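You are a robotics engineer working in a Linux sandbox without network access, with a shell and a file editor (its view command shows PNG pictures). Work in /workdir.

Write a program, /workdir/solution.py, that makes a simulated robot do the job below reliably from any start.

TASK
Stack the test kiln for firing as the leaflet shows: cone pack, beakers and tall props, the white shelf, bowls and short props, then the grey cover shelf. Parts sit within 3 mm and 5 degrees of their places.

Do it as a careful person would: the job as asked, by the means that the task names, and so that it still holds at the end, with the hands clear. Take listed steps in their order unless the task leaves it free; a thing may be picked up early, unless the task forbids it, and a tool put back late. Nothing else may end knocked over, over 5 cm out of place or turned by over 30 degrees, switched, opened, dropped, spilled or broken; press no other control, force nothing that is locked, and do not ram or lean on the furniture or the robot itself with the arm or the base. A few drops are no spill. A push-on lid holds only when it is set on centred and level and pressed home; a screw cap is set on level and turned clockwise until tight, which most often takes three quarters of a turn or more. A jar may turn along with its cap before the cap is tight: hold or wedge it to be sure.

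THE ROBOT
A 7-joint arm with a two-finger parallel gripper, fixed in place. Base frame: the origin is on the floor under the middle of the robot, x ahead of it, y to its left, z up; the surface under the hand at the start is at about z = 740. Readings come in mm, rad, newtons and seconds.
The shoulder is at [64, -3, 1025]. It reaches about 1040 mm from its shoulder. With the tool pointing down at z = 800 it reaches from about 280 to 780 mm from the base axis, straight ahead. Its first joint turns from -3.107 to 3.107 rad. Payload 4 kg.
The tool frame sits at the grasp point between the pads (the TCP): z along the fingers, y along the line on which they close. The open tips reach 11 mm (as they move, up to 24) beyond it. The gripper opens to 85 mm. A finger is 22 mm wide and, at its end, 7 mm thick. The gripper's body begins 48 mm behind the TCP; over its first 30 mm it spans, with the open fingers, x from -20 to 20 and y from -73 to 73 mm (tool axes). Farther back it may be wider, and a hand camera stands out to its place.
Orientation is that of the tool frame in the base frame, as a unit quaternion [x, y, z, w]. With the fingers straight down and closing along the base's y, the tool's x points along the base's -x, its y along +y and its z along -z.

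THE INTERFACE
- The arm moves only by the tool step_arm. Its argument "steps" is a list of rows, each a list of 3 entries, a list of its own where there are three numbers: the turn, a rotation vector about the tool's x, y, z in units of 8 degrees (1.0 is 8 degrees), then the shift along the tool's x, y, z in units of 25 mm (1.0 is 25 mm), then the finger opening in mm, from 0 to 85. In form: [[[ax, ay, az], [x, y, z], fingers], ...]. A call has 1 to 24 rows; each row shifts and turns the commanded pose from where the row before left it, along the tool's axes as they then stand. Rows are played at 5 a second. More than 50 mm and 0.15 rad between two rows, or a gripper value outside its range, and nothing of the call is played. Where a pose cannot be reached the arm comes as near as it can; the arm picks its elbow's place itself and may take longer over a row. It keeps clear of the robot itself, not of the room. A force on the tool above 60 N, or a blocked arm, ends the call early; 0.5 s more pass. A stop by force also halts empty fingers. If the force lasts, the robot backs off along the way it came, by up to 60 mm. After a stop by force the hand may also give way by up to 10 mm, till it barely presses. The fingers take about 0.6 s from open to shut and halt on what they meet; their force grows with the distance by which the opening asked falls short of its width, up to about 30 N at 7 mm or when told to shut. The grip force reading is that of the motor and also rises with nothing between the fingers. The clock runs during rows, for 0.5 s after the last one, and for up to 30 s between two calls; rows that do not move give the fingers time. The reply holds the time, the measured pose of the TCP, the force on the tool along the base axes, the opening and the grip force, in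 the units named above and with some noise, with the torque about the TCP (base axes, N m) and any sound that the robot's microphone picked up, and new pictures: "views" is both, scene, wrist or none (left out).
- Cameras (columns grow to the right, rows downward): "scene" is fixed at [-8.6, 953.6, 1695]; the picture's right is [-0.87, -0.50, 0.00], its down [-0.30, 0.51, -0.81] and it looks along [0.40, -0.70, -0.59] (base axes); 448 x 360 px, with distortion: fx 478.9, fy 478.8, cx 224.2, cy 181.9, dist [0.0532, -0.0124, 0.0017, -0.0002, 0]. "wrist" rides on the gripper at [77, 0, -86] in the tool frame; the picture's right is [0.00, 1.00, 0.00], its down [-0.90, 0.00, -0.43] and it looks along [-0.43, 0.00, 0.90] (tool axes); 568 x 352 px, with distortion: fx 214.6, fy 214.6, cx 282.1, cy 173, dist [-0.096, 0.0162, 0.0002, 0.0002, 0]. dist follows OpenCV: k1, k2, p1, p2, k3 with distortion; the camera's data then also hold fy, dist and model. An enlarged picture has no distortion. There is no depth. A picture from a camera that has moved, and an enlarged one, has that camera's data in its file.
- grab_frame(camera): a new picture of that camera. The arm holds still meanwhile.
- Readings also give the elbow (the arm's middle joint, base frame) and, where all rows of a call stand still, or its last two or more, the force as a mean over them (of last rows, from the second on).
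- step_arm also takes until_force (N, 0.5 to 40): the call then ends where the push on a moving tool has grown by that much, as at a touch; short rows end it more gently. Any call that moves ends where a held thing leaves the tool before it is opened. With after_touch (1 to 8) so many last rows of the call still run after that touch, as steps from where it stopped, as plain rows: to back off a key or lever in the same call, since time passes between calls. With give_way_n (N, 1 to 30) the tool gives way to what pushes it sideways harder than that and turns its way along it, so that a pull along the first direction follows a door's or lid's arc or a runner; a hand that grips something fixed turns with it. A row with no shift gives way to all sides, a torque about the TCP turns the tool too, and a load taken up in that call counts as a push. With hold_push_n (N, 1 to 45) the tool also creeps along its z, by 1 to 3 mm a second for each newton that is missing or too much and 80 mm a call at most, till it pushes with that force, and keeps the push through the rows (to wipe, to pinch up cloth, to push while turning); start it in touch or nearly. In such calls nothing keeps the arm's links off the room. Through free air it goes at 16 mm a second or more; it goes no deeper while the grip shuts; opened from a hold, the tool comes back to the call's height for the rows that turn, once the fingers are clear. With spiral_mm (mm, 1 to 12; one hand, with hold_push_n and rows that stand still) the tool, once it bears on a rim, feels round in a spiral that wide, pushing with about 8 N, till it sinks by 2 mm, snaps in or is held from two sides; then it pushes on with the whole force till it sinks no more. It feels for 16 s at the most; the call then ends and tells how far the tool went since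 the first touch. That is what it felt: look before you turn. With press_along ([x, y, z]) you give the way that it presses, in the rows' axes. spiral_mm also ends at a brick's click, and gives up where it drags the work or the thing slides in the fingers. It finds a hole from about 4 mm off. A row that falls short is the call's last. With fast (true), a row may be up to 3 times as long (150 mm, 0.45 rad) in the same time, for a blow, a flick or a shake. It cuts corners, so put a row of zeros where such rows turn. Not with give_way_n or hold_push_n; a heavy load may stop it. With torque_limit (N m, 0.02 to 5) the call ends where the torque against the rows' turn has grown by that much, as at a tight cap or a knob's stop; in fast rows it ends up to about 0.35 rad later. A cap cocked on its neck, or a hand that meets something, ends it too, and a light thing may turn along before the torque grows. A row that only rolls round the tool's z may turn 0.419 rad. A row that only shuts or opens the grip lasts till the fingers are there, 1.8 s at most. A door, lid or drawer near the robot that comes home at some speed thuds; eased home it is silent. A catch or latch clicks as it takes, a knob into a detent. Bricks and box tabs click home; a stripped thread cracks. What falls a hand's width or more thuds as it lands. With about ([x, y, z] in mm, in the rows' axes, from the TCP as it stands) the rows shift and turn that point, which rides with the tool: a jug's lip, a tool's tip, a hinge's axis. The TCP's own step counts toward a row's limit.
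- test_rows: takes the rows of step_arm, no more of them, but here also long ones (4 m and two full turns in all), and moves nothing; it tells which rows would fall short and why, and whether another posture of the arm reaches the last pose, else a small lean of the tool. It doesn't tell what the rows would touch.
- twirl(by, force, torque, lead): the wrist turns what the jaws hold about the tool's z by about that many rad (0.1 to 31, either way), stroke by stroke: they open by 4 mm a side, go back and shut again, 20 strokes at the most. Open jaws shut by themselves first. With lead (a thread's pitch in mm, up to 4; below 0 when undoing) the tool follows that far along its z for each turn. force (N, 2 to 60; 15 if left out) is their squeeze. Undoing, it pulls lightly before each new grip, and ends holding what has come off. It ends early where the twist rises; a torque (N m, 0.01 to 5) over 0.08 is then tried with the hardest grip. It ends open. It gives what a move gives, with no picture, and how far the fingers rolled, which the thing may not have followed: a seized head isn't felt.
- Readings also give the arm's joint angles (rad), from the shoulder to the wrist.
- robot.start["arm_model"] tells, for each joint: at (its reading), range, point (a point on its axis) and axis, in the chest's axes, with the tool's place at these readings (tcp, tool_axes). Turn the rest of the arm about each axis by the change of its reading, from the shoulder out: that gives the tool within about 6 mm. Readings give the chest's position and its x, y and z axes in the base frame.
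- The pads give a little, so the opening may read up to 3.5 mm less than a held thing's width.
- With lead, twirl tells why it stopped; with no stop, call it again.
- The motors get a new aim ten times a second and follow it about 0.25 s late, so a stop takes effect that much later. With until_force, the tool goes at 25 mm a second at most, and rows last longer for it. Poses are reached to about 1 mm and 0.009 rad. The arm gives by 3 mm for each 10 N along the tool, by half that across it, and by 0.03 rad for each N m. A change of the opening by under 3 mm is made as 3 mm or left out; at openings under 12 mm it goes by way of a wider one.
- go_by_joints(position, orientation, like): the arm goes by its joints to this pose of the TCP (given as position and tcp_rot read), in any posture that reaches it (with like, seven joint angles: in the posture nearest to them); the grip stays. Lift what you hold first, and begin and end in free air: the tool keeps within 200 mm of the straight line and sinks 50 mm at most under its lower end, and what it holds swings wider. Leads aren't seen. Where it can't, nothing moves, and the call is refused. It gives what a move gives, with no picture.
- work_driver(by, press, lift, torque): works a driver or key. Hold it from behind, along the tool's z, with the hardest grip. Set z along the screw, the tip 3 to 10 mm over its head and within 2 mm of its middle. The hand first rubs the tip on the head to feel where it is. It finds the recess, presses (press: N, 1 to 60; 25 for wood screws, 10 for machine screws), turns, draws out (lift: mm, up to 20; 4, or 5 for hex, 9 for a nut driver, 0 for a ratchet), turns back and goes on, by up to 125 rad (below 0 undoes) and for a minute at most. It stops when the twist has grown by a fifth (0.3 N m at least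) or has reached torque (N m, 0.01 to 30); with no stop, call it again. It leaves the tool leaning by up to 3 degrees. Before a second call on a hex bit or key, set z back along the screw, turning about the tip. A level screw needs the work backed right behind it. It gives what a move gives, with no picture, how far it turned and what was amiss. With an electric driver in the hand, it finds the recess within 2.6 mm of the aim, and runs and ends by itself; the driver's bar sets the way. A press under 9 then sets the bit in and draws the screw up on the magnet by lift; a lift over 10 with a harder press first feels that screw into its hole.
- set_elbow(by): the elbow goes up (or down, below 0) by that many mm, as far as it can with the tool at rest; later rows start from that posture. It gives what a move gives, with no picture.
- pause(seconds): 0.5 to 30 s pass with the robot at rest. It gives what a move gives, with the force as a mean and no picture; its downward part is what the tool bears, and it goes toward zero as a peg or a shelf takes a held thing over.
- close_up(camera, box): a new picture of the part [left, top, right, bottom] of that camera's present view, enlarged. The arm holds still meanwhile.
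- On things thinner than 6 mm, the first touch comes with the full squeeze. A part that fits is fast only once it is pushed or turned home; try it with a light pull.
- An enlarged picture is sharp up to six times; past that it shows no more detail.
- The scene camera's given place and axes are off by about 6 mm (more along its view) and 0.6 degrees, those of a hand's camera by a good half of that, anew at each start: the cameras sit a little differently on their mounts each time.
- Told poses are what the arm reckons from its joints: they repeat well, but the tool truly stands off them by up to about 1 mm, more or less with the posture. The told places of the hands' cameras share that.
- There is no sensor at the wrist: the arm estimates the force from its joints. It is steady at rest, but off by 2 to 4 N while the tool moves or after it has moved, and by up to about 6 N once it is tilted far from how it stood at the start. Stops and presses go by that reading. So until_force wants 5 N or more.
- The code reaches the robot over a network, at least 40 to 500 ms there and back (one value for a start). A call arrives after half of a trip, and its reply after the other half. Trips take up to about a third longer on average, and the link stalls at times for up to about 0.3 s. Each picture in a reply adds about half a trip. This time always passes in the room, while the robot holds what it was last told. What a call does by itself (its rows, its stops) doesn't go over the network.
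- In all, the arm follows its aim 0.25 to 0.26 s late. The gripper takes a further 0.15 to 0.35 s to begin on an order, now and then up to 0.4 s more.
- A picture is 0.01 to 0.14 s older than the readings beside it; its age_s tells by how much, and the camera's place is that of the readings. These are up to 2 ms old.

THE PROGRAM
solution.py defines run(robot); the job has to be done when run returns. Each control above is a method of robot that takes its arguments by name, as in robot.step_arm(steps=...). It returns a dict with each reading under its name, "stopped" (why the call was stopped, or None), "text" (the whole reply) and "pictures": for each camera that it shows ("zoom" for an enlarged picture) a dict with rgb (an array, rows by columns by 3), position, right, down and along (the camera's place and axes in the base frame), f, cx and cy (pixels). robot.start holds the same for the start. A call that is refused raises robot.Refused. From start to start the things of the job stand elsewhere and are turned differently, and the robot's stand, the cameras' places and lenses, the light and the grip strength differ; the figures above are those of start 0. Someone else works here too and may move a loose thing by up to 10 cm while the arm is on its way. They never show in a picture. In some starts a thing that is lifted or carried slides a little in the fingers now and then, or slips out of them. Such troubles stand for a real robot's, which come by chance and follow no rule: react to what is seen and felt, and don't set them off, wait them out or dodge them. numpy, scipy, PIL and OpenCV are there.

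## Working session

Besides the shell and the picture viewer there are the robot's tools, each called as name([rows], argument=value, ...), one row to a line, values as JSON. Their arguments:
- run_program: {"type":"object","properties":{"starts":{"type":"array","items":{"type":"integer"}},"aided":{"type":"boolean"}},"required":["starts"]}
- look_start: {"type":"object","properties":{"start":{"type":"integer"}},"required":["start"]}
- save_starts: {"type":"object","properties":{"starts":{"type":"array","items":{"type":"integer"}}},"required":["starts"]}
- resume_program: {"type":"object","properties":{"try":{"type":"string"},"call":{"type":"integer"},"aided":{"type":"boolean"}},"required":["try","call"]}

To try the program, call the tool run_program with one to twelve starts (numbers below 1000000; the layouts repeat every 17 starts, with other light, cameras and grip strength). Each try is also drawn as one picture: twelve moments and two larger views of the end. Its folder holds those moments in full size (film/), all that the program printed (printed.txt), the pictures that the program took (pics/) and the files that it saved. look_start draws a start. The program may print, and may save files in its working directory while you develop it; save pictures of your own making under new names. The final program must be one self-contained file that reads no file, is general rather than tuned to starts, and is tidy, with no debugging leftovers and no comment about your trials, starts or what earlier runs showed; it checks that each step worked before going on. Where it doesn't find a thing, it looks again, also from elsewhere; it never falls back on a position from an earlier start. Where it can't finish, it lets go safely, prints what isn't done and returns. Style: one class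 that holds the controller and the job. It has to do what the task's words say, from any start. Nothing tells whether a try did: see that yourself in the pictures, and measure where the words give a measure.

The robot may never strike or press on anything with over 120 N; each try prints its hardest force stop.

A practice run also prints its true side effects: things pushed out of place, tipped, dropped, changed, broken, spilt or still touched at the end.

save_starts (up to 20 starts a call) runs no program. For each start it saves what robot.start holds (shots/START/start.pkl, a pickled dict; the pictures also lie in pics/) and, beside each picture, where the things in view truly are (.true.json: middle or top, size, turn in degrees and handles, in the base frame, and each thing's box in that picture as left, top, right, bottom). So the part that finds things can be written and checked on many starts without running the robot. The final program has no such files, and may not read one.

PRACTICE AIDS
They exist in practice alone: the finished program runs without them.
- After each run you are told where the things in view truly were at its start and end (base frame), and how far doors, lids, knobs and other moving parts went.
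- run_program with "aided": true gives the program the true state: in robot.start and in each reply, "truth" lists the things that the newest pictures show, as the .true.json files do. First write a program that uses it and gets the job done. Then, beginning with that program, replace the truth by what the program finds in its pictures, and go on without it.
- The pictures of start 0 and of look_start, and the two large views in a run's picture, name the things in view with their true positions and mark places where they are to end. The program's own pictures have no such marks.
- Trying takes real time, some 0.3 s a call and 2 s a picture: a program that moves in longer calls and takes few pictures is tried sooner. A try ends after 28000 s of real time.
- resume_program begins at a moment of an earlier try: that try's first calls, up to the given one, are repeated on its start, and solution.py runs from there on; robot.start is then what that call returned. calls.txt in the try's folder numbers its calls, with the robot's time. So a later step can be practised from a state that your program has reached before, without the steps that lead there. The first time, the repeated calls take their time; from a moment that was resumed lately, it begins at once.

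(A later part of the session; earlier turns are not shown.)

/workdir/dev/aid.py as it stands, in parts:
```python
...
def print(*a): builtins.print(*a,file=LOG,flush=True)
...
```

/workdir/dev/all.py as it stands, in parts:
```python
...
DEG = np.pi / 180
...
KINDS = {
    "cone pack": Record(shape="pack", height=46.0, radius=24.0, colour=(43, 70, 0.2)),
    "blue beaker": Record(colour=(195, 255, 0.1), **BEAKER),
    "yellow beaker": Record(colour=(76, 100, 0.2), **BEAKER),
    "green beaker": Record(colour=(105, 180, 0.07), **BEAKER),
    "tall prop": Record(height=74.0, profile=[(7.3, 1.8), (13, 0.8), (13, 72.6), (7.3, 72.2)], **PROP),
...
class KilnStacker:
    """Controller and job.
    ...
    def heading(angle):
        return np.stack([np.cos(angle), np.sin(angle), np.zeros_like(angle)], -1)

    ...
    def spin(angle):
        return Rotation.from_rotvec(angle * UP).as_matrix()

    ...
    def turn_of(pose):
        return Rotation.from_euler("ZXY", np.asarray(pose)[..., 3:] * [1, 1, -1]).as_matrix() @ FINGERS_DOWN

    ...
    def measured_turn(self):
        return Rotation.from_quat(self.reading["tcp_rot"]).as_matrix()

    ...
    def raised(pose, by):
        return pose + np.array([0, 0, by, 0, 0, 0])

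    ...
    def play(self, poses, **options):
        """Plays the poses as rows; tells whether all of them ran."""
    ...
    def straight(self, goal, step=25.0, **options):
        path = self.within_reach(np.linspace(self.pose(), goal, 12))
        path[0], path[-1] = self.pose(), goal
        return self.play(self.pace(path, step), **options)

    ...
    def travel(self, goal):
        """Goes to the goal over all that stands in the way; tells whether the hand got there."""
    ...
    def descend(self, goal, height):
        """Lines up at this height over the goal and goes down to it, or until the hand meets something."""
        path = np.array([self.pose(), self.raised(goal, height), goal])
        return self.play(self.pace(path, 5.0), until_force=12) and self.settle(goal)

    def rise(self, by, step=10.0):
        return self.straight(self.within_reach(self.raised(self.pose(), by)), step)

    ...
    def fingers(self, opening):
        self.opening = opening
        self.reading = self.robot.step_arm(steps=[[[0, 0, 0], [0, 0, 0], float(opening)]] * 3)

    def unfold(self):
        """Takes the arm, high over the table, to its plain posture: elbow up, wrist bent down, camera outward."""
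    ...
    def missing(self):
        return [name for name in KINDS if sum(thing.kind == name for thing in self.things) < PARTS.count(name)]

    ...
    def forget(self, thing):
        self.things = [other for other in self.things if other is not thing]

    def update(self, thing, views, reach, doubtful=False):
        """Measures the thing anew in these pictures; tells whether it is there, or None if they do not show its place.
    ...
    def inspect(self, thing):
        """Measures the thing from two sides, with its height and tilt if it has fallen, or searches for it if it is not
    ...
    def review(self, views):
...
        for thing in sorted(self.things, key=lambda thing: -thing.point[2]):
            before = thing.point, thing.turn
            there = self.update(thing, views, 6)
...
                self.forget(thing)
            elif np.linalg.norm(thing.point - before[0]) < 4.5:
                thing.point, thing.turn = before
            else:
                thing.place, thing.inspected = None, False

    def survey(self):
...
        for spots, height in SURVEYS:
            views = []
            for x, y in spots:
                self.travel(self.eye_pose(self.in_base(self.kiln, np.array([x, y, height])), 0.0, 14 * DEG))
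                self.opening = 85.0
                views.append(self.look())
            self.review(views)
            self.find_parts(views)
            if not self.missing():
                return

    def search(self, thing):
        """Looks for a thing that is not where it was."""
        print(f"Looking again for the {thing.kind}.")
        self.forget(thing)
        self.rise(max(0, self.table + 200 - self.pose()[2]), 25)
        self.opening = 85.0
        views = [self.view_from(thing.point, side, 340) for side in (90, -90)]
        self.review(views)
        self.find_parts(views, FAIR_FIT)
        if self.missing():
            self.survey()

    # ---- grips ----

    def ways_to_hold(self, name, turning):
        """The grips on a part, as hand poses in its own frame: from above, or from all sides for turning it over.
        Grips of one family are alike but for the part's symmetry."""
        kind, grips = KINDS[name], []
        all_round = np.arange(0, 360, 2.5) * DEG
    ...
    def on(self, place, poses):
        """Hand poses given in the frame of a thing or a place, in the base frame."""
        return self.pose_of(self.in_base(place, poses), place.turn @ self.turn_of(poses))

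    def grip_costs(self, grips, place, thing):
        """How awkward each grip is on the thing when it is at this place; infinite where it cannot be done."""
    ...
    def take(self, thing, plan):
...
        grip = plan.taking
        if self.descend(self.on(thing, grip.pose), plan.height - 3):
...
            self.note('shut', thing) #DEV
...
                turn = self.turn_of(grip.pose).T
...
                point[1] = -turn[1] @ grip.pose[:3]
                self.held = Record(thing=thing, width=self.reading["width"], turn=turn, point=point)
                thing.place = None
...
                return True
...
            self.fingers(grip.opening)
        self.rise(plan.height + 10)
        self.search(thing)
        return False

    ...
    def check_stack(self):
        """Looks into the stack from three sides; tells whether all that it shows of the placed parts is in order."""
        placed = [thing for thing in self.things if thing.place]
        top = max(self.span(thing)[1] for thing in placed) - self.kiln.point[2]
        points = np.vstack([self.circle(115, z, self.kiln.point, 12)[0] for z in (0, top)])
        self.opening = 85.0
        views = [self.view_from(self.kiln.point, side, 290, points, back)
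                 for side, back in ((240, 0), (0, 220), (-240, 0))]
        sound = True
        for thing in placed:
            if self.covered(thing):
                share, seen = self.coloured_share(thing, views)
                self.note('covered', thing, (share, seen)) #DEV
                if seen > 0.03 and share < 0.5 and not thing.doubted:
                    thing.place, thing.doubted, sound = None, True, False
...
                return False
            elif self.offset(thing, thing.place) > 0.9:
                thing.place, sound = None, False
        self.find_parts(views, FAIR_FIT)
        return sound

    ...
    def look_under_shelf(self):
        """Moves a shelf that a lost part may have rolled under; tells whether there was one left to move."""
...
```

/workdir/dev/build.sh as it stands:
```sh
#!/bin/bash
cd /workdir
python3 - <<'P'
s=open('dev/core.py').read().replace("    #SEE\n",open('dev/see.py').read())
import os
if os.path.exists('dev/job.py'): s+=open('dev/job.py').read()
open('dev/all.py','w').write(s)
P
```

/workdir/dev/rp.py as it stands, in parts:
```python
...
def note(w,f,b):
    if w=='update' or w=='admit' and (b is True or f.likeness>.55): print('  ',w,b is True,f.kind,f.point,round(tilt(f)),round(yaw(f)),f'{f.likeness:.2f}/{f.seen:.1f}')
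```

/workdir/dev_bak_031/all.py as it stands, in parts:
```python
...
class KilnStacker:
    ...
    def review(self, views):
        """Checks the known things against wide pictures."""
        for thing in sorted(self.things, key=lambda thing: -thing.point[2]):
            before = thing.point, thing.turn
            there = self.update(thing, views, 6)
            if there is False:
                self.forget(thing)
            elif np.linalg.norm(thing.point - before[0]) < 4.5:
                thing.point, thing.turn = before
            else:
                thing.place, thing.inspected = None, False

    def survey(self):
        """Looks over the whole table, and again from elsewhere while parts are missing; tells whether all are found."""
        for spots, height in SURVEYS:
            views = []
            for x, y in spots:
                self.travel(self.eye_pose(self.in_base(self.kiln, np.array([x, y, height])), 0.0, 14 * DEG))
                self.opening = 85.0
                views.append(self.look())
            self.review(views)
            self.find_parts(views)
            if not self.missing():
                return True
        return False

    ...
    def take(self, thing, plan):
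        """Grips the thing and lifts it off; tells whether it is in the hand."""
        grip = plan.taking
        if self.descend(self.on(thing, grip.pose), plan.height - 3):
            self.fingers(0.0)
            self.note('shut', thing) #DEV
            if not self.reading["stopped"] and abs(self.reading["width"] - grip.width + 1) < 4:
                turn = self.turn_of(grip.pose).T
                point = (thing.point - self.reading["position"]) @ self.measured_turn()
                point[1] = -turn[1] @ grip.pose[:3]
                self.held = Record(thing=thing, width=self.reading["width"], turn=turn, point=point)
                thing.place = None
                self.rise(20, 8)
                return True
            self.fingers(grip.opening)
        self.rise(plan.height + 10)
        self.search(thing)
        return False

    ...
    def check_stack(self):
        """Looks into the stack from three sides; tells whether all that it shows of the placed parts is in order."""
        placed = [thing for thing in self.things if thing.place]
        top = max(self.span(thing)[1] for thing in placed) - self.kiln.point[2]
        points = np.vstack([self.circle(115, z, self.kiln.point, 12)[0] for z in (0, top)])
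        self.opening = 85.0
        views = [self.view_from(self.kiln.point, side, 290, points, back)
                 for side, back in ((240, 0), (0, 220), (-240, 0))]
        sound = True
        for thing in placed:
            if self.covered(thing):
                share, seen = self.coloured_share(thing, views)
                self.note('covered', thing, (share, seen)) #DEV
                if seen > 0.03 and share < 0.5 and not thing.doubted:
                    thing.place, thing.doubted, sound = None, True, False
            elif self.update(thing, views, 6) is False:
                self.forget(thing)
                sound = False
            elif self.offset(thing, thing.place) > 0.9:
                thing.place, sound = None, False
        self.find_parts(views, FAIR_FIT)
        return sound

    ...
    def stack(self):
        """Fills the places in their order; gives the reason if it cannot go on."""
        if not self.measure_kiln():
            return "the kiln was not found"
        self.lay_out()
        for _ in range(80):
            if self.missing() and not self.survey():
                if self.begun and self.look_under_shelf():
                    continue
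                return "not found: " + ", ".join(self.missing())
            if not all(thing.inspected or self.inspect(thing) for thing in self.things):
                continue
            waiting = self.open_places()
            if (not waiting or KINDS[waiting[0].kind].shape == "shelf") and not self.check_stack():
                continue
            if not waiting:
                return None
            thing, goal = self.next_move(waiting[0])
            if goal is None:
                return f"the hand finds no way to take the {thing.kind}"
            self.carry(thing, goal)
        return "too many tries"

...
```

run_program(starts=[5,22,39,56,73,90,7,117,114,2,0,40], aided=true)

```text
start 5: the program ran to its end; ended at 1062 s after 672 calls; force stops 0; side effects: none; picture: runs/036_start5/film.png
truly, at the start (base frame, mm): tall kiln prop middle [550.0, -136.0, 777.0], turned 180.0 degrees; tall kiln prop middle [679.0, 110.0, 777.0], turned 173.0 degrees; tall kiln prop middle [537.0, 102.0, 777.0], turned -40.0 degrees; short kiln prop middle [574.0, -522.0, 765.0], turned 104.0 degrees; short kiln prop middle [836.0, -341.0, 765.0], turned -22.0 degrees; short kiln prop middle [532.0, -679.0, 765.0], turned -142.0 degrees; white kiln shelf middle [765.0, -15.0, 774.0], turned -90.0 degrees; grey cover shelf middle [765.0, -545.0, 771.0], turned -90.0 degrees; blue beaker middle [418.0, -28.0, 769.0], turned 106.0 degrees; small pink bowl middle [520.0, -460.0, 756.0], turned -4.0 degrees; green beaker middle [623.0, 19.0, 769.0], turned -126.0 degrees; small pink bowl middle [477.0, -204.0, 756.0], turned 34.0 degrees; yellow beaker middle [541.0, -57.0, 769.0], turned -85.0 degrees; small pink bowl middle [349.0, -337.0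, 756.0], turned 101.0 degrees; cone pack middle [353.0, -477.0, 763.0], turned 109.0 degrees
truly, at the end (base frame, mm): tall kiln prop middle [550.0, -136.0, 777.0], turned 180.0 degrees; tall kiln prop middle [679.0, 110.0, 777.0], turned 173.0 degrees; tall kiln prop middle [537.0, 102.0, 777.0], turned -40.0 degrees; short kiln prop middle [574.0, -522.0, 765.0], turned 104.0 degrees; short kiln prop middle [836.0, -341.0, 765.0], turned -22.0 degrees; short kiln prop middle [532.0, -679.0, 765.0], turned -142.0 degrees; white kiln shelf middle [762.0, -16.0, 774.0], turned -90.0 degrees; grey cover shelf middle [759.0, -535.0, 770.0], turned -91.0 degrees; blue beaker middle [418.0, -28.0, 769.0], turned 106.0 degrees; small pink bowl middle [520.0, -460.0, 756.0], turned -4.0 degrees; green beaker middle [623.0, 19.0, 769.0], turned -126.0 degrees; small pink bowl middle [477.0, -204.0, 756.0], turned 34.0 degrees; yellow beaker middle [541.0, -57.0, 769.0], turned -85.0 degrees; small pink bowl middle [349.0, -337.0, 756.0], turned 101.0 degrees; cone pack middle [353.0, -477.0, 763.0], turned 109.0 degrees; shelf rest middle [699.0, -538.0, 755.0], turned -106.0 degrees
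hard white shelf -90.0 lean 5 n 111 EVENT stopped in row 3: the arm was blocked (hand on something outsi w=16.1
gentle grey shelf -90.0 lean 35 n 80 drift [-6.  9.  0.]

start 22: the program ran to its end; ended at 399 s after 271 calls; force stops 2, the hardest at 129 N; side effects: none; picture: runs/036_start22/film.png
truly, at the start (base frame, mm): tall kiln prop middle [550.0, -136.0, 777.0], turned 180.0 degrees; tall kiln prop middle [679.0, 110.0, 777.0], turned 173.0 degrees; tall kiln prop middle [537.0, 102.0, 777.0], turned -40.0 degrees; short kiln prop middle [574.0, -522.0, 765.0], turned 104.0 degrees; short kiln prop middle [836.0, -341.0, 765.0], turned -22.0 degrees; short kiln prop middle [532.0, -679.0, 765.0], turned -142.0 degrees; white kiln shelf middle [765.0, -15.0, 774.0], turned -90.0 degrees; grey cover shelf middle [765.0, -545.0, 771.0], turned -90.0 degrees; blue beaker middle [418.0, -28.0, 769.0], turned 106.0 degrees; small pink bowl middle [520.0, -460.0, 756.0], turned -4.0 degrees; green beaker middle [623.0, 19.0, 769.0], turned -126.0 degrees; small pink bowl middle [477.0, -204.0, 756.0], turned 34.0 degrees; yellow beaker middle [541.0, -57.0, 769.0], turned -85.0 degrees; small pink bowl middle [349.0, -337.0, 756.0], turned 101.0 degrees; cone pack middle [353.0, -477.0, 763.0], turned 109.0 degrees
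truly, at the end (base frame, mm): tall kiln prop middle [550.0, -136.0, 777.0], turned 180.0 degrees; tall kiln prop middle [537.0, 102.0, 777.0], turned -40.0 degrees; short kiln prop middle [574.0, -522.0, 765.0], turned 104.0 degrees; short kiln prop middle [836.0, -341.0, 765.0], turned -22.0 degrees; short kiln prop middle [532.0, -679.0, 765.0], turned -142.0 degrees; white kiln shelf middle [770.0, -17.0, 774.0], turned -89.0 degrees; grey cover shelf middle [765.0, -545.0, 748.0], turned -89.0 degrees; blue beaker middle [418.0, -28.0, 769.0], turned 106.0 degrees; small pink bowl middle [520.0, -460.0, 756.0], turned -4.0 degrees; green beaker middle [623.0, 19.0, 769.0], turned -126.0 degrees; small pink bowl middle [477.0, -204.0, 756.0], turned 34.0 degrees; yellow beaker middle [541.0, -57.0, 769.0], turned -85.0 degrees; small pink bowl middle [349.0, -337.0, 756.0], turned 101.0 degrees; cone pack middle [353.0, -477.0, 763.0], turned 109.0 degrees; shelf rest middle [603.0, -604.0, 755.0], turned -159.0 degrees; kiln hood middle [900.0, -820.0, 865.0], turned -90.0 degrees
hard white shelf -90.0 lean 5 n 38 EVENT stopped in row 1: the force on the tool passed its limit at 60 w=15.7
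gentle grey shelf -90.0 lean 35 n 37 EVENT stopped in row 3: the force on the tool passed its limit at 12 w=16.0

start 39: the program ran to its end; ended at 2283 s after 1636 calls; force stops 0; side effects: none; picture: runs/036_start39/film.png
truly, at the start (base frame, mm): tall kiln prop middle [550.0, -136.0, 777.0], turned 180.0 degrees; tall kiln prop middle [679.0, 110.0, 777.0], turned 173.0 degrees; tall kiln prop middle [537.0, 102.0, 777.0], turned -40.0 degrees; short kiln prop middle [574.0, -522.0, 765.0], turned 104.0 degrees; short kiln prop middle [836.0, -341.0, 765.0], turned -22.0 degrees; short kiln prop middle [532.0, -679.0, 765.0], turned -142.0 degrees; white kiln shelf middle [765.0, -15.0, 774.0], turned -90.0 degrees; grey cover shelf middle [765.0, -545.0, 771.0], turned -90.0 degrees; blue beaker middle [418.0, -28.0, 769.0], turned 106.0 degrees; small pink bowl middle [520.0, -460.0, 756.0], turned -4.0 degrees; green beaker middle [623.0, 19.0, 769.0], turned -126.0 degrees; small pink bowl middle [477.0, -204.0, 756.0], turned 34.0 degrees; yellow beaker middle [541.0, -57.0, 769.0], turned -85.0 degrees; small pink bowl middle [349.0, -337.0, 756.0], turned 101.0 degrees; cone pack middle [353.0, -477.0, 763.0], turned 109.0 degrees; shelf rest middle [765.0, -15.0, 755.0], turned -90.0 degrees
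truly, at the end (base frame, mm): tall kiln prop middle [550.0, -136.0, 777.0], turned 180.0 degrees; tall kiln prop middle [679.0, 110.0, 777.0], turned 173.0 degrees; tall kiln prop middle [537.0, 102.0, 777.0], turned -40.0 degrees; short kiln prop middle [574.0, -522.0, 765.0], turned 104.0 degrees; short kiln prop middle [836.0, -341.0, 765.0], turned -22.0 degrees; short kiln prop middle [532.0, -679.0, 765.0], turned -142.0 degrees; white kiln shelf middle [770.0, -15.0, 774.0], turned -90.0 degrees; grey cover shelf middle [760.0, -536.0, 772.0], turned -90.0 degrees; blue beaker middle [418.0, -28.0, 769.0], turned 106.0 degrees; small pink bowl middle [520.0, -460.0, 756.0], turned -4.0 degrees; green beaker middle [623.0, 19.0, 769.0], turned -126.0 degrees; small pink bowl middle [477.0, -204.0, 756.0], turned 34.0 degrees; yellow beaker middle [541.0, -57.0, 769.0], turned -85.0 degrees; small pink bowl middle [349.0, -337.0, 756.0], turned 101.0 degrees; shelf rest middle [713.0, -555.0, 755.0], turned -151.0 degrees; kiln hood middle [900.0, -820.0, 865.0], turned -90.0 degrees
hard white shelf -90.0 lean 5 n 400 
gentle grey shelf -90.0 lean 35 n 100 drift [-5.  9.  1.]

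start 56: the program ran to its end; ended at 4014 s after 2770 calls; force stops 0; side effects: none; picture: runs/036_start56/film.png
truly, at the start (base frame, mm): tall kiln prop middle [550.0, -136.0, 777.0], turned 180.0 degrees; tall kiln prop middle [679.0, 110.0, 777.0], turned 173.0 degrees; tall kiln prop middle [537.0, 102.0, 777.0], turned -40.0 degrees; short kiln prop middle [574.0, -522.0, 765.0], turned 104.0 degrees; short kiln prop middle [836.0, -341.0, 765.0], turned -22.0 degrees; short kiln prop middle [532.0, -679.0, 765.0], turned -142.0 degrees; white kiln shelf middle [765.0, -15.0, 774.0], turned -90.0 degrees; grey cover shelf middle [765.0, -545.0, 771.0], turned -90.0 degrees; blue beaker middle [418.0, -28.0, 769.0], turned 106.0 degrees; small pink bowl middle [520.0, -460.0, 756.0], turned -4.0 degrees; green beaker middle [623.0, 19.0, 769.0], turned -126.0 degrees; small pink bowl middle [477.0, -204.0, 756.0], turned 34.0 degrees; yellow beaker middle [541.0, -57.0, 769.0], turned -85.0 degrees; small pink bowl middle [349.0, -337.0, 756.0], turned 101.0 degrees; cone pack middle [353.0, -477.0, 763.0], turned 109.0 degrees
truly, at the end (base frame, mm): tall kiln prop middle [550.0, -136.0, 777.0], turned 180.0 degrees; tall kiln prop middle [679.0, 110.0, 777.0], turned 173.0 degrees; tall kiln prop middle [537.0, 102.0, 777.0], turned -40.0 degrees; short kiln prop middle [574.0, -522.0, 765.0], turned 104.0 degrees; short kiln prop middle [532.0, -679.0, 765.0], turned -142.0 degrees; white kiln shelf middle [762.0, -15.0, 774.0], turned -89.0 degrees; grey cover shelf middle [762.0, -539.0, 767.0], turned -89.0 degrees; blue beaker middle [418.0, -28.0, 769.0], turned 106.0 degrees; small pink bowl middle [520.0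, -460.0, 756.0], turned -4.0 degrees; green beaker middle [623.0, 19.0, 769.0], turned -126.0 degrees; small pink bowl middle [477.0, -204.0, 756.0], turned 34.0 degrees; yellow beaker middle [541.0, -57.0, 769.0], turned -85.0 degrees; small pink bowl middle [349.0, -337.0, 756.0], turned 101.0 degrees; shelf rest middle [696.0, -566.0, 755.0], turned -89.0 degrees; kiln hood middle [900.0, -820.0, 865.0], turned -90.0 degrees; leaflet middle [974.0, -246.0, 873.0], turned -89.0 degrees
hard white shelf -90.0 lean 5 n 400 
gentle grey shelf -90.0 lean 35 n 380 EVENT sunk [-3.  6. -4.]

start 73: the program ran to its end; ended at 1135 s after 674 calls; force stops 1, the hardest at 60 N; side effects: none; picture: runs/036_start73/film.png
truly, at the start (base frame, mm): tall kiln prop middle [550.0, -136.0, 777.0], turned 180.0 degrees; tall kiln prop middle [679.0, 110.0, 777.0], turned 173.0 degrees; tall kiln prop middle [537.0, 102.0, 777.0], turned -40.0 degrees; short kiln prop middle [574.0, -522.0, 765.0], turned 104.0 degrees; short kiln prop middle [836.0, -341.0, 765.0], turned -22.0 degrees; short kiln prop middle [532.0, -679.0, 765.0], turned -142.0 degrees; white kiln shelf middle [765.0, -15.0, 774.0], turned -90.0 degrees; grey cover shelf middle [765.0, -545.0, 771.0], turned -90.0 degrees; blue beaker middle [418.0, -28.0, 769.0], turned 106.0 degrees; small pink bowl middle [520.0, -460.0, 756.0], turned -4.0 degrees; green beaker middle [623.0, 19.0, 769.0], turned -126.0 degrees; small pink bowl middle [477.0, -204.0, 756.0], turned 34.0 degrees; yellow beaker middle [541.0, -57.0, 769.0], turned -85.0 degrees; small pink bowl middle [349.0, -337.0, 756.0], turned 101.0 degrees; cone pack middle [353.0, -477.0, 763.0], turned 109.0 degrees
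truly, at the end (base frame, mm): tall kiln prop middle [550.0, -136.0, 777.0], turned 180.0 degrees; tall kiln prop middle [679.0, 110.0, 777.0], turned 173.0 degrees; tall kiln prop middle [537.0, 102.0, 777.0], turned -40.0 degrees; short kiln prop middle [574.0, -522.0, 765.0], turned 104.0 degrees; short kiln prop middle [836.0, -341.0, 765.0], turned -22.0 degrees; short kiln prop middle [532.0, -679.0, 765.0], turned -142.0 degrees; white kiln shelf middle [755.0, -14.0, 774.0], turned -90.0 degrees; grey cover shelf middle [764.0, -542.0, 771.0], turned -89.0 degrees; blue beaker middle [418.0, -28.0, 769.0], turned 106.0 degrees; small pink bowl middle [520.0, -460.0, 756.0], turned -4.0 degrees; green beaker middle [623.0, 19.0, 769.0], turned -126.0 degrees; small pink bowl middle [477.0, -204.0, 756.0], turned 34.0 degrees; yellow beaker middle [541.0, -57.0, 769.0], turned -85.0 degrees; small pink bowl middle [349.0, -337.0, 756.0], turned 101.0 degrees; shelf rest middle [764.0, -545.0, 755.0], turned -90.0 degrees; kiln hood middle [900.0, -820.0, 865.0], turned -90.0 degrees
hard white shelf -90.0 lean 5 n 200 drift [-10.   1.   0.]
gentle grey shelf -90.0 lean 35 n 14 EVENT stopped in row 3: the force on the tool passed its limit at 60 w=16.0

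start 90: the program ran to its end; ended at 1505 s after 902 calls; force stops 0; side effects: none; picture: runs/036_start90/film.png
truly, at the start (base frame, mm): tall kiln prop middle [550.0, -136.0, 777.0], turned 180.0 degrees; tall kiln prop middle [679.0, 110.0, 777.0], turned 173.0 degrees; tall kiln prop middle [537.0, 102.0, 777.0], turned -40.0 degrees; short kiln prop middle [574.0, -522.0, 765.0], turned 104.0 degrees; short kiln prop middle [836.0, -341.0, 765.0], turned -22.0 degrees; short kiln prop middle [532.0, -679.0, 765.0], turned -142.0 degrees; white kiln shelf middle [765.0, -15.0, 774.0], turned -90.0 degrees; grey cover shelf middle [765.0, -545.0, 771.0], turned -90.0 degrees; blue beaker middle [418.0, -28.0, 769.0], turned 106.0 degrees; small pink bowl middle [520.0, -460.0, 756.0], turned -4.0 degrees; green beaker middle [623.0, 19.0, 769.0], turned -126.0 degrees; small pink bowl middle [477.0, -204.0, 756.0], turned 34.0 degrees; yellow beaker middle [541.0, -57.0, 769.0], turned -85.0 degrees; small pink bowl middle [349.0, -337.0, 756.0], turned 101.0 degrees; cone pack middle [353.0, -477.0, 763.0], turned 109.0 degrees
truly, at the end (base frame, mm): tall kiln prop middle [550.0, -136.0, 777.0], turned 180.0 degrees; tall kiln prop middle [537.0, 102.0, 777.0], turned -40.0 degrees; short kiln prop middle [574.0, -522.0, 765.0], turned 104.0 degrees; short kiln prop middle [836.0, -341.0, 765.0], turned -22.0 degrees; short kiln prop middle [532.0, -679.0, 765.0], turned -142.0 degrees; white kiln shelf middle [751.0, -19.0, 772.0], turned -92.0 degrees; grey cover shelf middle [764.0, -544.0, 767.0], turned -91.0 degrees; blue beaker middle [418.0, -28.0, 769.0], turned 106.0 degrees; small pink bowl middle [520.0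, -460.0, 756.0], turned -4.0 degrees; green beaker middle [623.0, 19.0, 769.0], turned -126.0 degrees; small pink bowl middle [477.0, -204.0, 756.0], turned 34.0 degrees; yellow beaker middle [541.0, -57.0, 769.0], turned -85.0 degrees; small pink bowl middle [349.0, -337.0, 756.0], turned 101.0 degrees; cone pack middle [353.0, -477.0, 763.0], turned 109.0 degrees; shelf rest middle [781.0, -614.0, 755.0], turned -77.0 degrees; kiln hood middle [900.0, -820.0, 865.0], turned -90.0 degrees
hard white shelf -90.0 lean 5 n 240 EVENT  w=29.7
gentle grey shelf -90.0 lean 35 n 40 EVENT sunk [-1.  1. -4.]

start 7: the program ran to its end; ended at 1170 s after 874 calls; force stops 0; side effects: none; picture: runs/036_start7/film.png
truly, at the start (base frame, mm): tall kiln prop middle [624.0, -8.0, 777.0], turned 59.0 degrees; tall kiln prop middle [578.0, 49.0, 777.0], turned 129.0 degrees; tall kiln prop middle [809.0, -202.0, 777.0], turned 174.0 degrees; short kiln prop middle [506.0, -471.0, 765.0], turned -117.0 degrees; short kiln prop middle [674.0, -625.0, 765.0], turned -36.0 degrees; short kiln prop middle [504.0, -579.0, 765.0], turned -23.0 degrees; white kiln shelf middle [765.0, 85.0, 774.0], turned -90.0 degrees; grey cover shelf middle [734.0, -456.0, 771.0], turned -98.0 degrees; blue beaker middle [450.0, 48.0, 769.0], turned -28.0 degrees; small pink bowl middle [436.0, -175.0, 756.0], turned 166.0 degrees; green beaker middle [522.0, -24.0, 769.0], turned -169.0 degrees; small pink bowl middle [525.0, -345.0, 756.0], turned -7.0 degrees; yellow beaker middle [426.0, 163.0, 769.0], turned 12.0 degrees; small pink bowl middle [440.0, -449.0, 756.0], turned -114.0 degrees; cone pack middle [601.0, -322.0, 763.0], turned 179.0 degrees; shelf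 rest middle [765.0, 85.0, 755.0], turned -90.0 degrees
truly, at the end (base frame, mm): tall kiln prop middle [624.0, -8.0, 777.0], turned 59.0 degrees; tall kiln prop middle [578.0, 49.0, 777.0], turned 129.0 degrees; tall kiln prop middle [809.0, -202.0, 777.0], turned 174.0 degrees; short kiln prop middle [506.0, -471.0, 765.0], turned -117.0 degrees; short kiln prop middle [674.0, -625.0, 765.0], turned -36.0 degrees; short kiln prop middle [504.0, -579.0, 765.0], turned -23.0 degrees; white kiln shelf middle [755.0, 85.0, 776.0], turned -91.0 degrees; grey cover shelf middle [736.0, -451.0, 759.0], turned -97.0 degrees; blue beaker middle [450.0, 48.0, 769.0], turned -28.0 degrees; small pink bowl middle [436.0, -175.0, 756.0], turned 166.0 degrees; green beaker middle [522.0, -24.0, 769.0], turned -169.0 degrees; small pink bowl middle [525.0, -345.0, 756.0], turned -7.0 degrees; yellow beaker middle [426.0, 163.0, 769.0], turned 12.0 degrees; small pink bowl middle [440.0, -449.0, 756.0], turned -114.0 degrees; shelf rest middle [619.0, -491.0, 755.0], turned -156.0 degrees; kiln hood middle [900.0, -720.0, 865.0], turned -90.0 degrees
hard white shelf -90.0 lean 5 n 200 EVENT sunk [-10.   0.   2.]
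gentle grey shelf -98.0 lean 22 n 63 EVENT  w=0.0

start 117: the program ran to its end; ended at 1790 s after 1266 calls; force stops 0; side effects: none; picture: runs/036_start117/film.png
truly, at the start (base frame, mm): tall kiln prop middle [463.0, 215.0, 777.0], turned 2.0 degrees; tall kiln prop middle [412.0, -100.0, 777.0], turned -61.0 degrees; tall kiln prop middle [333.0, 27.0, 777.0], turned 148.0 degrees; short kiln prop middle [584.0, -338.0, 765.0], turned 102.0 degrees; short kiln prop middle [592.0, -393.0, 765.0], turned -160.0 degrees; short kiln prop middle [570.0, -488.0, 765.0], turned 44.0 degrees; white kiln shelf middle [765.0, 85.0, 774.0], turned -90.0 degrees; grey cover shelf middle [758.0, -396.0, 771.0], turned -95.0 degrees; blue beaker middle [599.0, 4.0, 769.0], turned -31.0 degrees; small pink bowl middle [794.0, -140.0, 756.0], turned -2.0 degrees; green beaker middle [561.0, 105.0, 769.0], turned -44.0 degrees; small pink bowl middle [461.0, -248.0, 756.0], turned -47.0 degrees; yellow beaker middle [643.0, 265.0, 769.0], turned -68.0 degrees; small pink bowl middle [618.0, -581.0, 756.0], turned -163.0 degrees; cone pack middle [337.0, -429.0, 763.0], turned 173.0 degrees
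truly, at the end (base frame, mm): tall kiln prop middle [463.0, 215.0, 777.0], turned 2.0 degrees; tall kiln prop middle [412.0, -100.0, 777.0], turned -61.0 degrees; tall kiln prop middle [333.0, 27.0, 777.0], turned 148.0 degrees; short kiln prop middle [584.0, -338.0, 765.0], turned 102.0 degrees; short kiln prop middle [592.0, -393.0, 765.0], turned -160.0 degrees; short kiln prop middle [570.0, -488.0, 765.0], turned 44.0 degrees; white kiln shelf middle [771.0, 85.0, 774.0], turned -90.0 degrees; grey cover shelf middle [766.0, -388.0, 761.0], turned -95.0 degrees; blue beaker middle [599.0, 4.0, 769.0], turned -31.0 degrees; small pink bowl middle [794.0, -140.0, 756.0], turned -2.0 degrees; green beaker middle [561.0, 105.0, 769.0], turned -44.0 degrees; small pink bowl middle [461.0, -248.0, 756.0], turned -47.0 degrees; yellow beaker middle [643.0, 265.0, 769.0], turned -68.0 degrees; small pink bowl middle [618.0, -581.0, 756.0], turned -163.0 degrees; cone pack middle [337.0, -429.0, 763.0], turned 173.0 degrees; shelf rest middle [684.0, -451.0, 755.0], turned -157.0 degrees
hard white shelf -90.0 lean 5 n 400 
gentle grey shelf -95.0 lean 20 n 9 EVENT  w=0.0

start 114: the program ran to its end; ended at 775 s after 560 calls; force stops 0; side effects: none; picture: runs/036_start114/film.png
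truly, at the start (base frame, mm): tall kiln prop middle [459.0, -88.0, 777.0], turned 136.0 degrees; tall kiln prop middle [513.0, 156.0, 777.0], turned 95.0 degrees; tall kiln prop middle [519.0, 329.0, 777.0], turned 83.0 degrees; short kiln prop middle [793.0, 33.0, 765.0], turned 10.0 degrees; short kiln prop middle [619.0, -272.0, 765.0], turned -27.0 degrees; short kiln prop middle [526.0, -226.0, 765.0], turned -30.0 degrees; white kiln shelf middle [757.0, 315.0, 774.0], turned -89.0 degrees; grey cover shelf middle [765.0, -245.0, 771.0], turned -90.0 degrees; blue beaker middle [394.0, -85.0, 769.0], turned -134.0 degrees; small pink bowl middle [619.0, -450.0, 756.0], turned -82.0 degrees; green beaker middle [437.0, 155.0, 769.0], turned 5.0 degrees; small pink bowl middle [580.0, -155.0, 756.0], turned -143.0 degrees; yellow beaker middle [471.0, 43.0, 769.0], turned -40.0 degrees; small pink bowl middle [405.0, -293.0, 756.0], turned 170.0 degrees; cone pack middle [595.0, -323.0, 763.0], turned -173.0 degrees
truly, at the end (base frame, mm): tall kiln prop middle [459.0, -88.0, 777.0], turned 136.0 degrees; tall kiln prop middle [513.0, 156.0, 777.0], turned 95.0 degrees; tall kiln prop middle [519.0, 329.0, 777.0], turned 83.0 degrees; short kiln prop middle [793.0, 33.0, 765.0], turned 10.0 degrees; short kiln prop middle [619.0, -272.0, 765.0], turned -27.0 degrees; short kiln prop middle [526.0, -226.0, 765.0], turned -30.0 degrees; white kiln shelf middle [746.0, 316.0, 774.0], turned -89.0 degrees; grey cover shelf middle [764.0, -244.0, 760.0], turned -90.0 degrees; blue beaker middle [394.0, -85.0, 769.0], turned -134.0 degrees; small pink bowl middle [619.0, -450.0, 756.0], turned -82.0 degrees; green beaker middle [437.0, 155.0, 769.0], turned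 5.0 degrees; small pink bowl middle [580.0, -155.0, 756.0], turned -143.0 degrees; yellow beaker middle [471.0, 43.0, 769.0], turned -40.0 degrees; small pink bowl middle [405.0, -293.0, 756.0], turned 170.0 degrees; cone pack middle [595.0, -323.0, 763.0], turned -173.0 degrees; shelf rest middle [657.0, -196.0, 755.0], turned -109.0 degrees
hard white shelf -89.0 lean 18 n 160 drift [-11.   1.   0.]
gentle grey shelf -90.0 lean 12 n 16 EVENT stopped in row 2: the held thing left the tool; the commanded  w=16.0

start 2: the program ran to its end; ended at 3164 s after 2364 calls; force stops 0; side effects: none; picture: runs/036_start2/film.png
truly, at the start (base frame, mm): tall kiln prop middle [410.0, 295.0, 777.0], turned 157.0 degrees; tall kiln prop middle [496.0, 389.0, 777.0], turned 127.0 degrees; tall kiln prop middle [604.0, 366.0, 777.0], turned 179.0 degrees; short kiln prop middle [521.0, -34.0, 765.0], turned 110.0 degrees; short kiln prop middle [629.0, -165.0, 765.0], turned 142.0 degrees; short kiln prop middle [632.0, -304.0, 765.0], turned 162.0 degrees; white kiln shelf middle [756.0, 390.0, 774.0], turned -89.0 degrees; grey cover shelf middle [765.0, -145.0, 771.0], turned -90.0 degrees; blue beaker middle [485.0, 275.0, 769.0], turned 139.0 degrees; small pink bowl middle [805.0, 36.0, 756.0], turned -106.0 degrees; green beaker middle [598.0, 269.0, 769.0], turned -25.0 degrees; small pink bowl middle [466.0, 186.0, 756.0], turned 29.0 degrees; yellow beaker middle [363.0, 470.0, 769.0], turned 163.0 degrees; small pink bowl middle [588.0, -235.0, 756.0], turned -150.0 degrees; cone pack middle [359.0, -113.0, 763.0], turned -81.0 degrees
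truly, at the end (base frame, mm): tall kiln prop middle [410.0, 295.0, 777.0], turned 157.0 degrees; tall kiln prop middle [496.0, 389.0, 777.0], turned 127.0 degrees; tall kiln prop middle [604.0, 366.0, 777.0], turned 179.0 degrees; short kiln prop middle [521.0, -34.0, 765.0], turned 110.0 degrees; short kiln prop middle [629.0, -165.0, 765.0], turned 142.0 degrees; short kiln prop middle [632.0, -304.0, 765.0], turned 162.0 degrees; white kiln shelf middle [753.0, 392.0, 776.0], turned -90.0 degrees; grey cover shelf middle [755.0, -144.0, 771.0], turned -90.0 degrees; blue beaker middle [485.0, 275.0, 769.0], turned 139.0 degrees; small pink bowl middle [805.0, 36.0, 756.0], turned -106.0 degrees; green beaker middle [598.0, 269.0, 769.0], turned -25.0 degrees; small pink bowl middle [466.0, 186.0, 756.0], turned 29.0 degrees; yellow beaker middle [363.0, 470.0, 769.0], turned 163.0 degrees; small pink bowl middle [588.0, -235.0, 756.0], turned -150.0 degrees; cone pack middle [359.0, -113.0, 763.0], turned -81.0 degrees; shelf rest middle [771.0, -120.0, 755.0], turned -91.0 degrees
hard white shelf -89.0 lean 17 n 400 EVENT sunk [-3.  2.  2.]
gentle grey shelf -90.0 lean 7 n 280 drift [-10.   1.   0.]

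start 0: the program ran to its end; ended at 2345 s after 1837 calls; force stops 1, the hardest at 60 N; side effects: none; picture: runs/036_start0/film.png
truly, at the start (base frame, mm): tall kiln prop middle [477.0, 63.0, 777.0], turned -116.0 degrees; tall kiln prop middle [389.0, 96.0, 777.0], turned 32.0 degrees; tall kiln prop middle [556.0, 294.0, 777.0], turned 29.0 degrees; short kiln prop middle [460.0, -246.0, 765.0], turned 52.0 degrees; short kiln prop middle [565.0, -323.0, 765.0], turned 157.0 degrees; short kiln prop middle [795.0, -144.0, 765.0], turned -11.0 degrees; white kiln shelf middle [761.0, 224.0, 774.0], turned -95.0 degrees; grey cover shelf middle [765.0, -345.0, 771.0], turned -90.0 degrees; blue beaker middle [380.0, 188.0, 769.0], turned -5.0 degrees; small pink bowl middle [534.0, -239.0, 756.0], turned 86.0 degrees; green beaker middle [436.0, -103.0, 769.0], turned 58.0 degrees; small pink bowl middle [417.0, -435.0, 756.0], turned 83.0 degrees; yellow beaker middle [618.0, 171.0, 769.0], turned 167.0 degrees; small pink bowl middle [535.0, -467.0, 756.0], turned -162.0 degrees; cone pack middle [381.0, -277.0, 763.0], turned 100.0 degrees
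truly, at the end (base frame, mm): tall kiln prop middle [477.0, 63.0, 777.0], turned -116.0 degrees; tall kiln prop middle [389.0, 96.0, 777.0], turned 32.0 degrees; tall kiln prop middle [556.0, 294.0, 777.0], turned 29.0 degrees; short kiln prop middle [460.0, -246.0, 765.0], turned 52.0 degrees; short kiln prop middle [565.0, -323.0, 765.0], turned 157.0 degrees; short kiln prop middle [795.0, -144.0, 765.0], turned -11.0 degrees; white kiln shelf middle [756.0, 225.0, 774.0], turned -94.0 degrees; grey cover shelf middle [766.0, -347.0, 771.0], turned -90.0 degrees; blue beaker middle [380.0, 188.0, 769.0], turned -5.0 degrees; small pink bowl middle [534.0, -239.0, 756.0], turned 86.0 degrees; green beaker middle [436.0, -103.0, 769.0], turned 58.0 degrees; small pink bowl middle [417.0, -435.0, 756.0], turned 83.0 degrees; yellow beaker middle [618.0, 171.0, 769.0], turned 167.0 degrees; small pink bowl middle [535.0, -467.0, 756.0], turned -162.0 degrees; cone pack middle [381.0, -277.0, 763.0], turned 100.0 degrees; shelf rest middle [761.0, -301.0, 755.0], turned -70.0 degrees
hard white shelf -95.0 lean 10 n 68 EVENT stopped in row 3: the force on the tool passed its limit at 60 w=16.0
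gentle grey shelf -90.0 lean 15 n 400

start 40: the program ran to its end; ended at 1425 s after 938 calls; force stops 1, the hardest at 60 N; side effects: none; picture: runs/036_start40/film.png
truly, at the start (base frame, mm): tall kiln prop middle [824.0, 202.0, 777.0], turned -91.0 degrees; tall kiln prop middle [843.0, 136.0, 777.0], turned 107.0 degrees; tall kiln prop middle [639.0, 295.0, 777.0], turned -86.0 degrees; short kiln prop middle [455.0, -76.0, 765.0], turned -113.0 degrees; short kiln prop middle [669.0, -349.0, 765.0], turned -164.0 degrees; short kiln prop middle [507.0, -83.0, 765.0], turned 145.0 degrees; white kiln shelf middle [765.0, 335.0, 774.0], turned -90.0 degrees; grey cover shelf middle [722.0, -175.0, 771.0], turned -106.0 degrees; blue beaker middle [593.0, 377.0, 769.0], turned -175.0 degrees; small pink bowl middle [346.0, 15.0, 756.0], turned -20.0 degrees; green beaker middle [464.0, 99.0, 769.0], turned 87.0 degrees; small pink bowl middle [523.0, -391.0, 756.0], turned 49.0 degrees; yellow beaker middle [449.0, 253.0, 769.0], turned 8.0 degrees; small pink bowl middle [476.0, -152.0, 756.0], turned -4.0 degrees; cone pack middle [567.0, -231.0, 763.0], turned 29.0 degrees
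truly, at the end (base frame, mm): tall kiln prop middle [824.0, 202.0, 777.0], turned -91.0 degrees; tall kiln prop middle [843.0, 136.0, 777.0], turned 107.0 degrees; tall kiln prop middle [639.0, 295.0, 777.0], turned -86.0 degrees; short kiln prop middle [455.0, -76.0, 765.0], turned -113.0 degrees; short kiln prop middle [669.0, -349.0, 765.0], turned -164.0 degrees; short kiln prop middle [507.0, -83.0, 765.0], turned 145.0 degrees; white kiln shelf middle [767.0, 335.0, 774.0], turned -90.0 degrees; grey cover shelf middle [724.0, -175.0, 774.0], turned -105.0 degrees; blue beaker middle [593.0, 377.0, 769.0], turned -175.0 degrees; small pink bowl middle [346.0, 15.0, 756.0], turned -20.0 degrees; green beaker middle [464.0, 99.0, 769.0], turned 87.0 degrees; small pink bowl middle [523.0, -391.0, 756.0], turned 49.0 degrees; yellow beaker middle [449.0, 253.0, 769.0], turned 8.0 degrees; small pink bowl middle [476.0, -152.0, 756.0], turned -4.0 degrees; cone pack middle [567.0, -231.0, 763.0], turned 29.0 degrees; shelf rest middle [718.0, -191.0, 755.0], turned -113.0 degrees
hard white shelf -90.0 lean 15 n 145 EVENT stopped in row 3: the force on the tool passed its limit at 60 w=16.0
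gentle grey shelf -106.0 lean 2 n 120 EVENT sunk [2. 0. 3.]
```

```bash
cd /workdir; cp clean_031.py solution.py; cp -r dev dev_bak_031; python3 - <<'E'
p='dev/job.py'; s=open(p).read()
def rep(a,b):
    global s
    assert s.count(a)==1,a
    s=s.replace(a,b)
rep('''        """Checks the known things against wide pictures."""
        for thing in sorted(self.things, key=lambda thing: -thing.point[2]):
            before = thing.point, thing.turn
            there = self.update(thing, views, 6)
            if there is False:
                self.forget(thing)
            elif np.linalg.norm(thing.point - before[0]) < 4.5:
''','''        """Checks the known things against wide pictures. These show a part in the stack poorly, so a close look
        has to settle whether it is gone."""
        for thing in sorted(self.things, key=lambda thing: -thing.point[2]):
            before = thing.point, thing.turn
            there = self.update(thing, views, 6)
            if there is False and thing.place:
                thing.inspected = False
            elif there is False:
                self.forget(thing)
            elif np.linalg.norm(thing.point - before[0]) < 4.5:
''')
rep('''            elif self.update(thing, views, 6) is False:
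                self.forget(thing)
                sound = False
''','''            elif self.update(thing, views, 6) is False and not self.inspect(thing):
                return False
''')
rep('''            if self.missing() and not self.survey():
                if self.begun and self.look_under_shelf():
                    continue
                return "not found: " + ", ".join(self.missing())
            if not all(thing.inspected or self.inspect(thing) for thing in self.things):
                continue
''','''            if self.missing():
                self.survey()
            if not all(thing.inspected or self.inspect(thing) for thing in self.things):
                continue
            if self.missing():
                if self.begun and self.look_under_shelf():
                    continue
                return "not found: " + ", ".join(self.missing())
''')
rep('''        """Looks over the whole table, and again from elsewhere while parts are missing; tells whether all are found."""''',
    '''        """Looks over the whole table, and again from elsewhere while parts are missing."""''')
rep('''            if not self.missing():
                return True
        return False

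    def search''','''            if not self.missing():
                return

    def search''')
rep('''        """Grips the thing and lifts it off; tells whether it is in the hand."""
        grip = plan.taking
        if self.descend(self.on(thing, grip.pose), plan.height - 3):
            self.fingers(0.0)
            self.note('shut', thing) #DEV
            if not self.reading["stopped"] and abs(self.reading["width"] - grip.width + 1) < 4:
                turn = self.turn_of(grip.pose).T
                point = (thing.point - self.reading["position"]) @ self.measured_turn()
                point[1] = -turn[1] @ grip.pose[:3]
                self.held = Record(thing=thing, width=self.reading["width"], turn=turn, point=point)
                thing.place = None
                self.rise(20, 8)
                return True
            self.fingers(grip.opening)
''','''        """Grips the thing and lifts it off; tells whether it is in the hand. A shelf is lifted as soon as the
        fingers have shut, so that it is not squeezed for long while it bears on its rest."""
        grip = plan.taking
        if self.descend(self.on(thing, grip.pose), plan.height - 3):
            pose, self.opening = self.pose(), 0.0
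            lifts = (0, 7, 10, 10) if KINDS[thing.kind].shape == "shelf" else (0, 0, 0)
            shut = self.play(np.array([self.raised(pose, lift) for lift in lifts]))
            self.note('shut', thing) #DEV
            if shut and abs(self.reading["width"] - grip.width + 1) < 4:
                turn = self.turn_of(grip.pose).T
                point = (thing.point - pose[:3]) @ self.turn_of(pose)
                point[1] = -turn[1] @ grip.pose[:3]
                self.held = Record(thing=thing, width=self.reading["width"], turn=turn, point=point)
                thing.place = None
                self.rise(20 - lifts[-1], 8)
                return True
            if self.pose()[2] > pose[2] + 5:
                self.straight(self.raised(pose, 2), 5, until_force=8)
            self.fingers(grip.opening)
''')
open(p,'w').write(s)
E
grep -n "survey()" dev/job.py; dev/build.sh; grep -v '#DEV$' dev/all.py > /tmp/clean.py; python3 -m py_compile /tmp/clean.py
(sed '/^def run(robot)/,$d' /tmp/clean.py; cat <<'E'
def run(robot):
    truth=[t for t in robot.start['truth'] if t['name'] in('white kiln shelf','grey cover shelf')]
    a=KilnStacker(robot); a.unfold(); seed=int(robot.start['pictures']['scene']['rgb'].astype(int).sum()); rng=np.random.default_rng(seed)
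    for k,t0 in enumerate(truth):
        name='white shelf' if 'white' in t0['name'] else 'grey shelf'; prompt=(seed+k)%2
        thing=Record(kind=name,point=np.array([*t0['centre'][:2],770.]),turn=a.spin((t0['yaw']+90)*DEG))
        grips=a.grips[name,False]; c=a.grip_costs(grips,thing,thing); g=grips[c.argmin()]
        goal=a.on(thing,g.pose); a.opening=g.opening
        a.travel(a.raised(goal,120)); a.straight(a.raised(goal,25)); a.descend(goal,22)
        out=''; along=a.heading(goal[3]); d=np.zeros(3); bad=lambda:a.reading['stopped'] or abs(a.reading['width']-16)>1.5
        say=lambda ph:f"EVENT {ph} {(a.reading['stopped'] or '')[8:64]} w={a.reading['width']}"
        for i in range(300):
            pose=a.pose(); a.opening=0.
            if not prompt:
                a.fingers(0.)
                if bad(): out=say('shut'); break
                a.rise(10,8)
            else: a.play(np.array([a.raised(pose,z) for z in (0,7,10,10)]))
            if bad(): out=say('lift'); break
            back=a.raised(pose,2.5); back[:3]-=along*(d@along); shift=along*(d@along); d=d*0
            a.play(np.array([a.raised(back,3),back]))
            if bad(): out=say('lower'); break
            a.fingers(g.opening)
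            if a.reading['stopped']: out=say('open'); break
            if i%10==9:
                T=robot.grab_frame(camera='wrist')['truth']; s=[t for t in T if t['name']==t0['name']]
                if s:
                    d=np.array(s[0]['centre'])-t0['centre']
                    if abs(d[2])>1.5: out=f'EVENT sunk {d}'; break
                    if np.linalg.norm(d)>10: out=f'drift {d}'; break
            p=goal+rng.uniform(-1,1,6)*[.8,.8,.6,DEG,.2*DEG,.2*DEG]; p[:3]+=along*(d@along)
            a.play(np.array([p]))
        a.fingers(g.opening); a.rise(150,20)
        print('prompt' if prompt else 'wait',name,'lean',round(goal[5]/DEG),'n',i+1,out)
E
) > solution.py; python3 -m py_compile solution.py
```

```text
138:            self.survey()
417:            self.survey()
422:            self.survey()
553:                self.survey()
```

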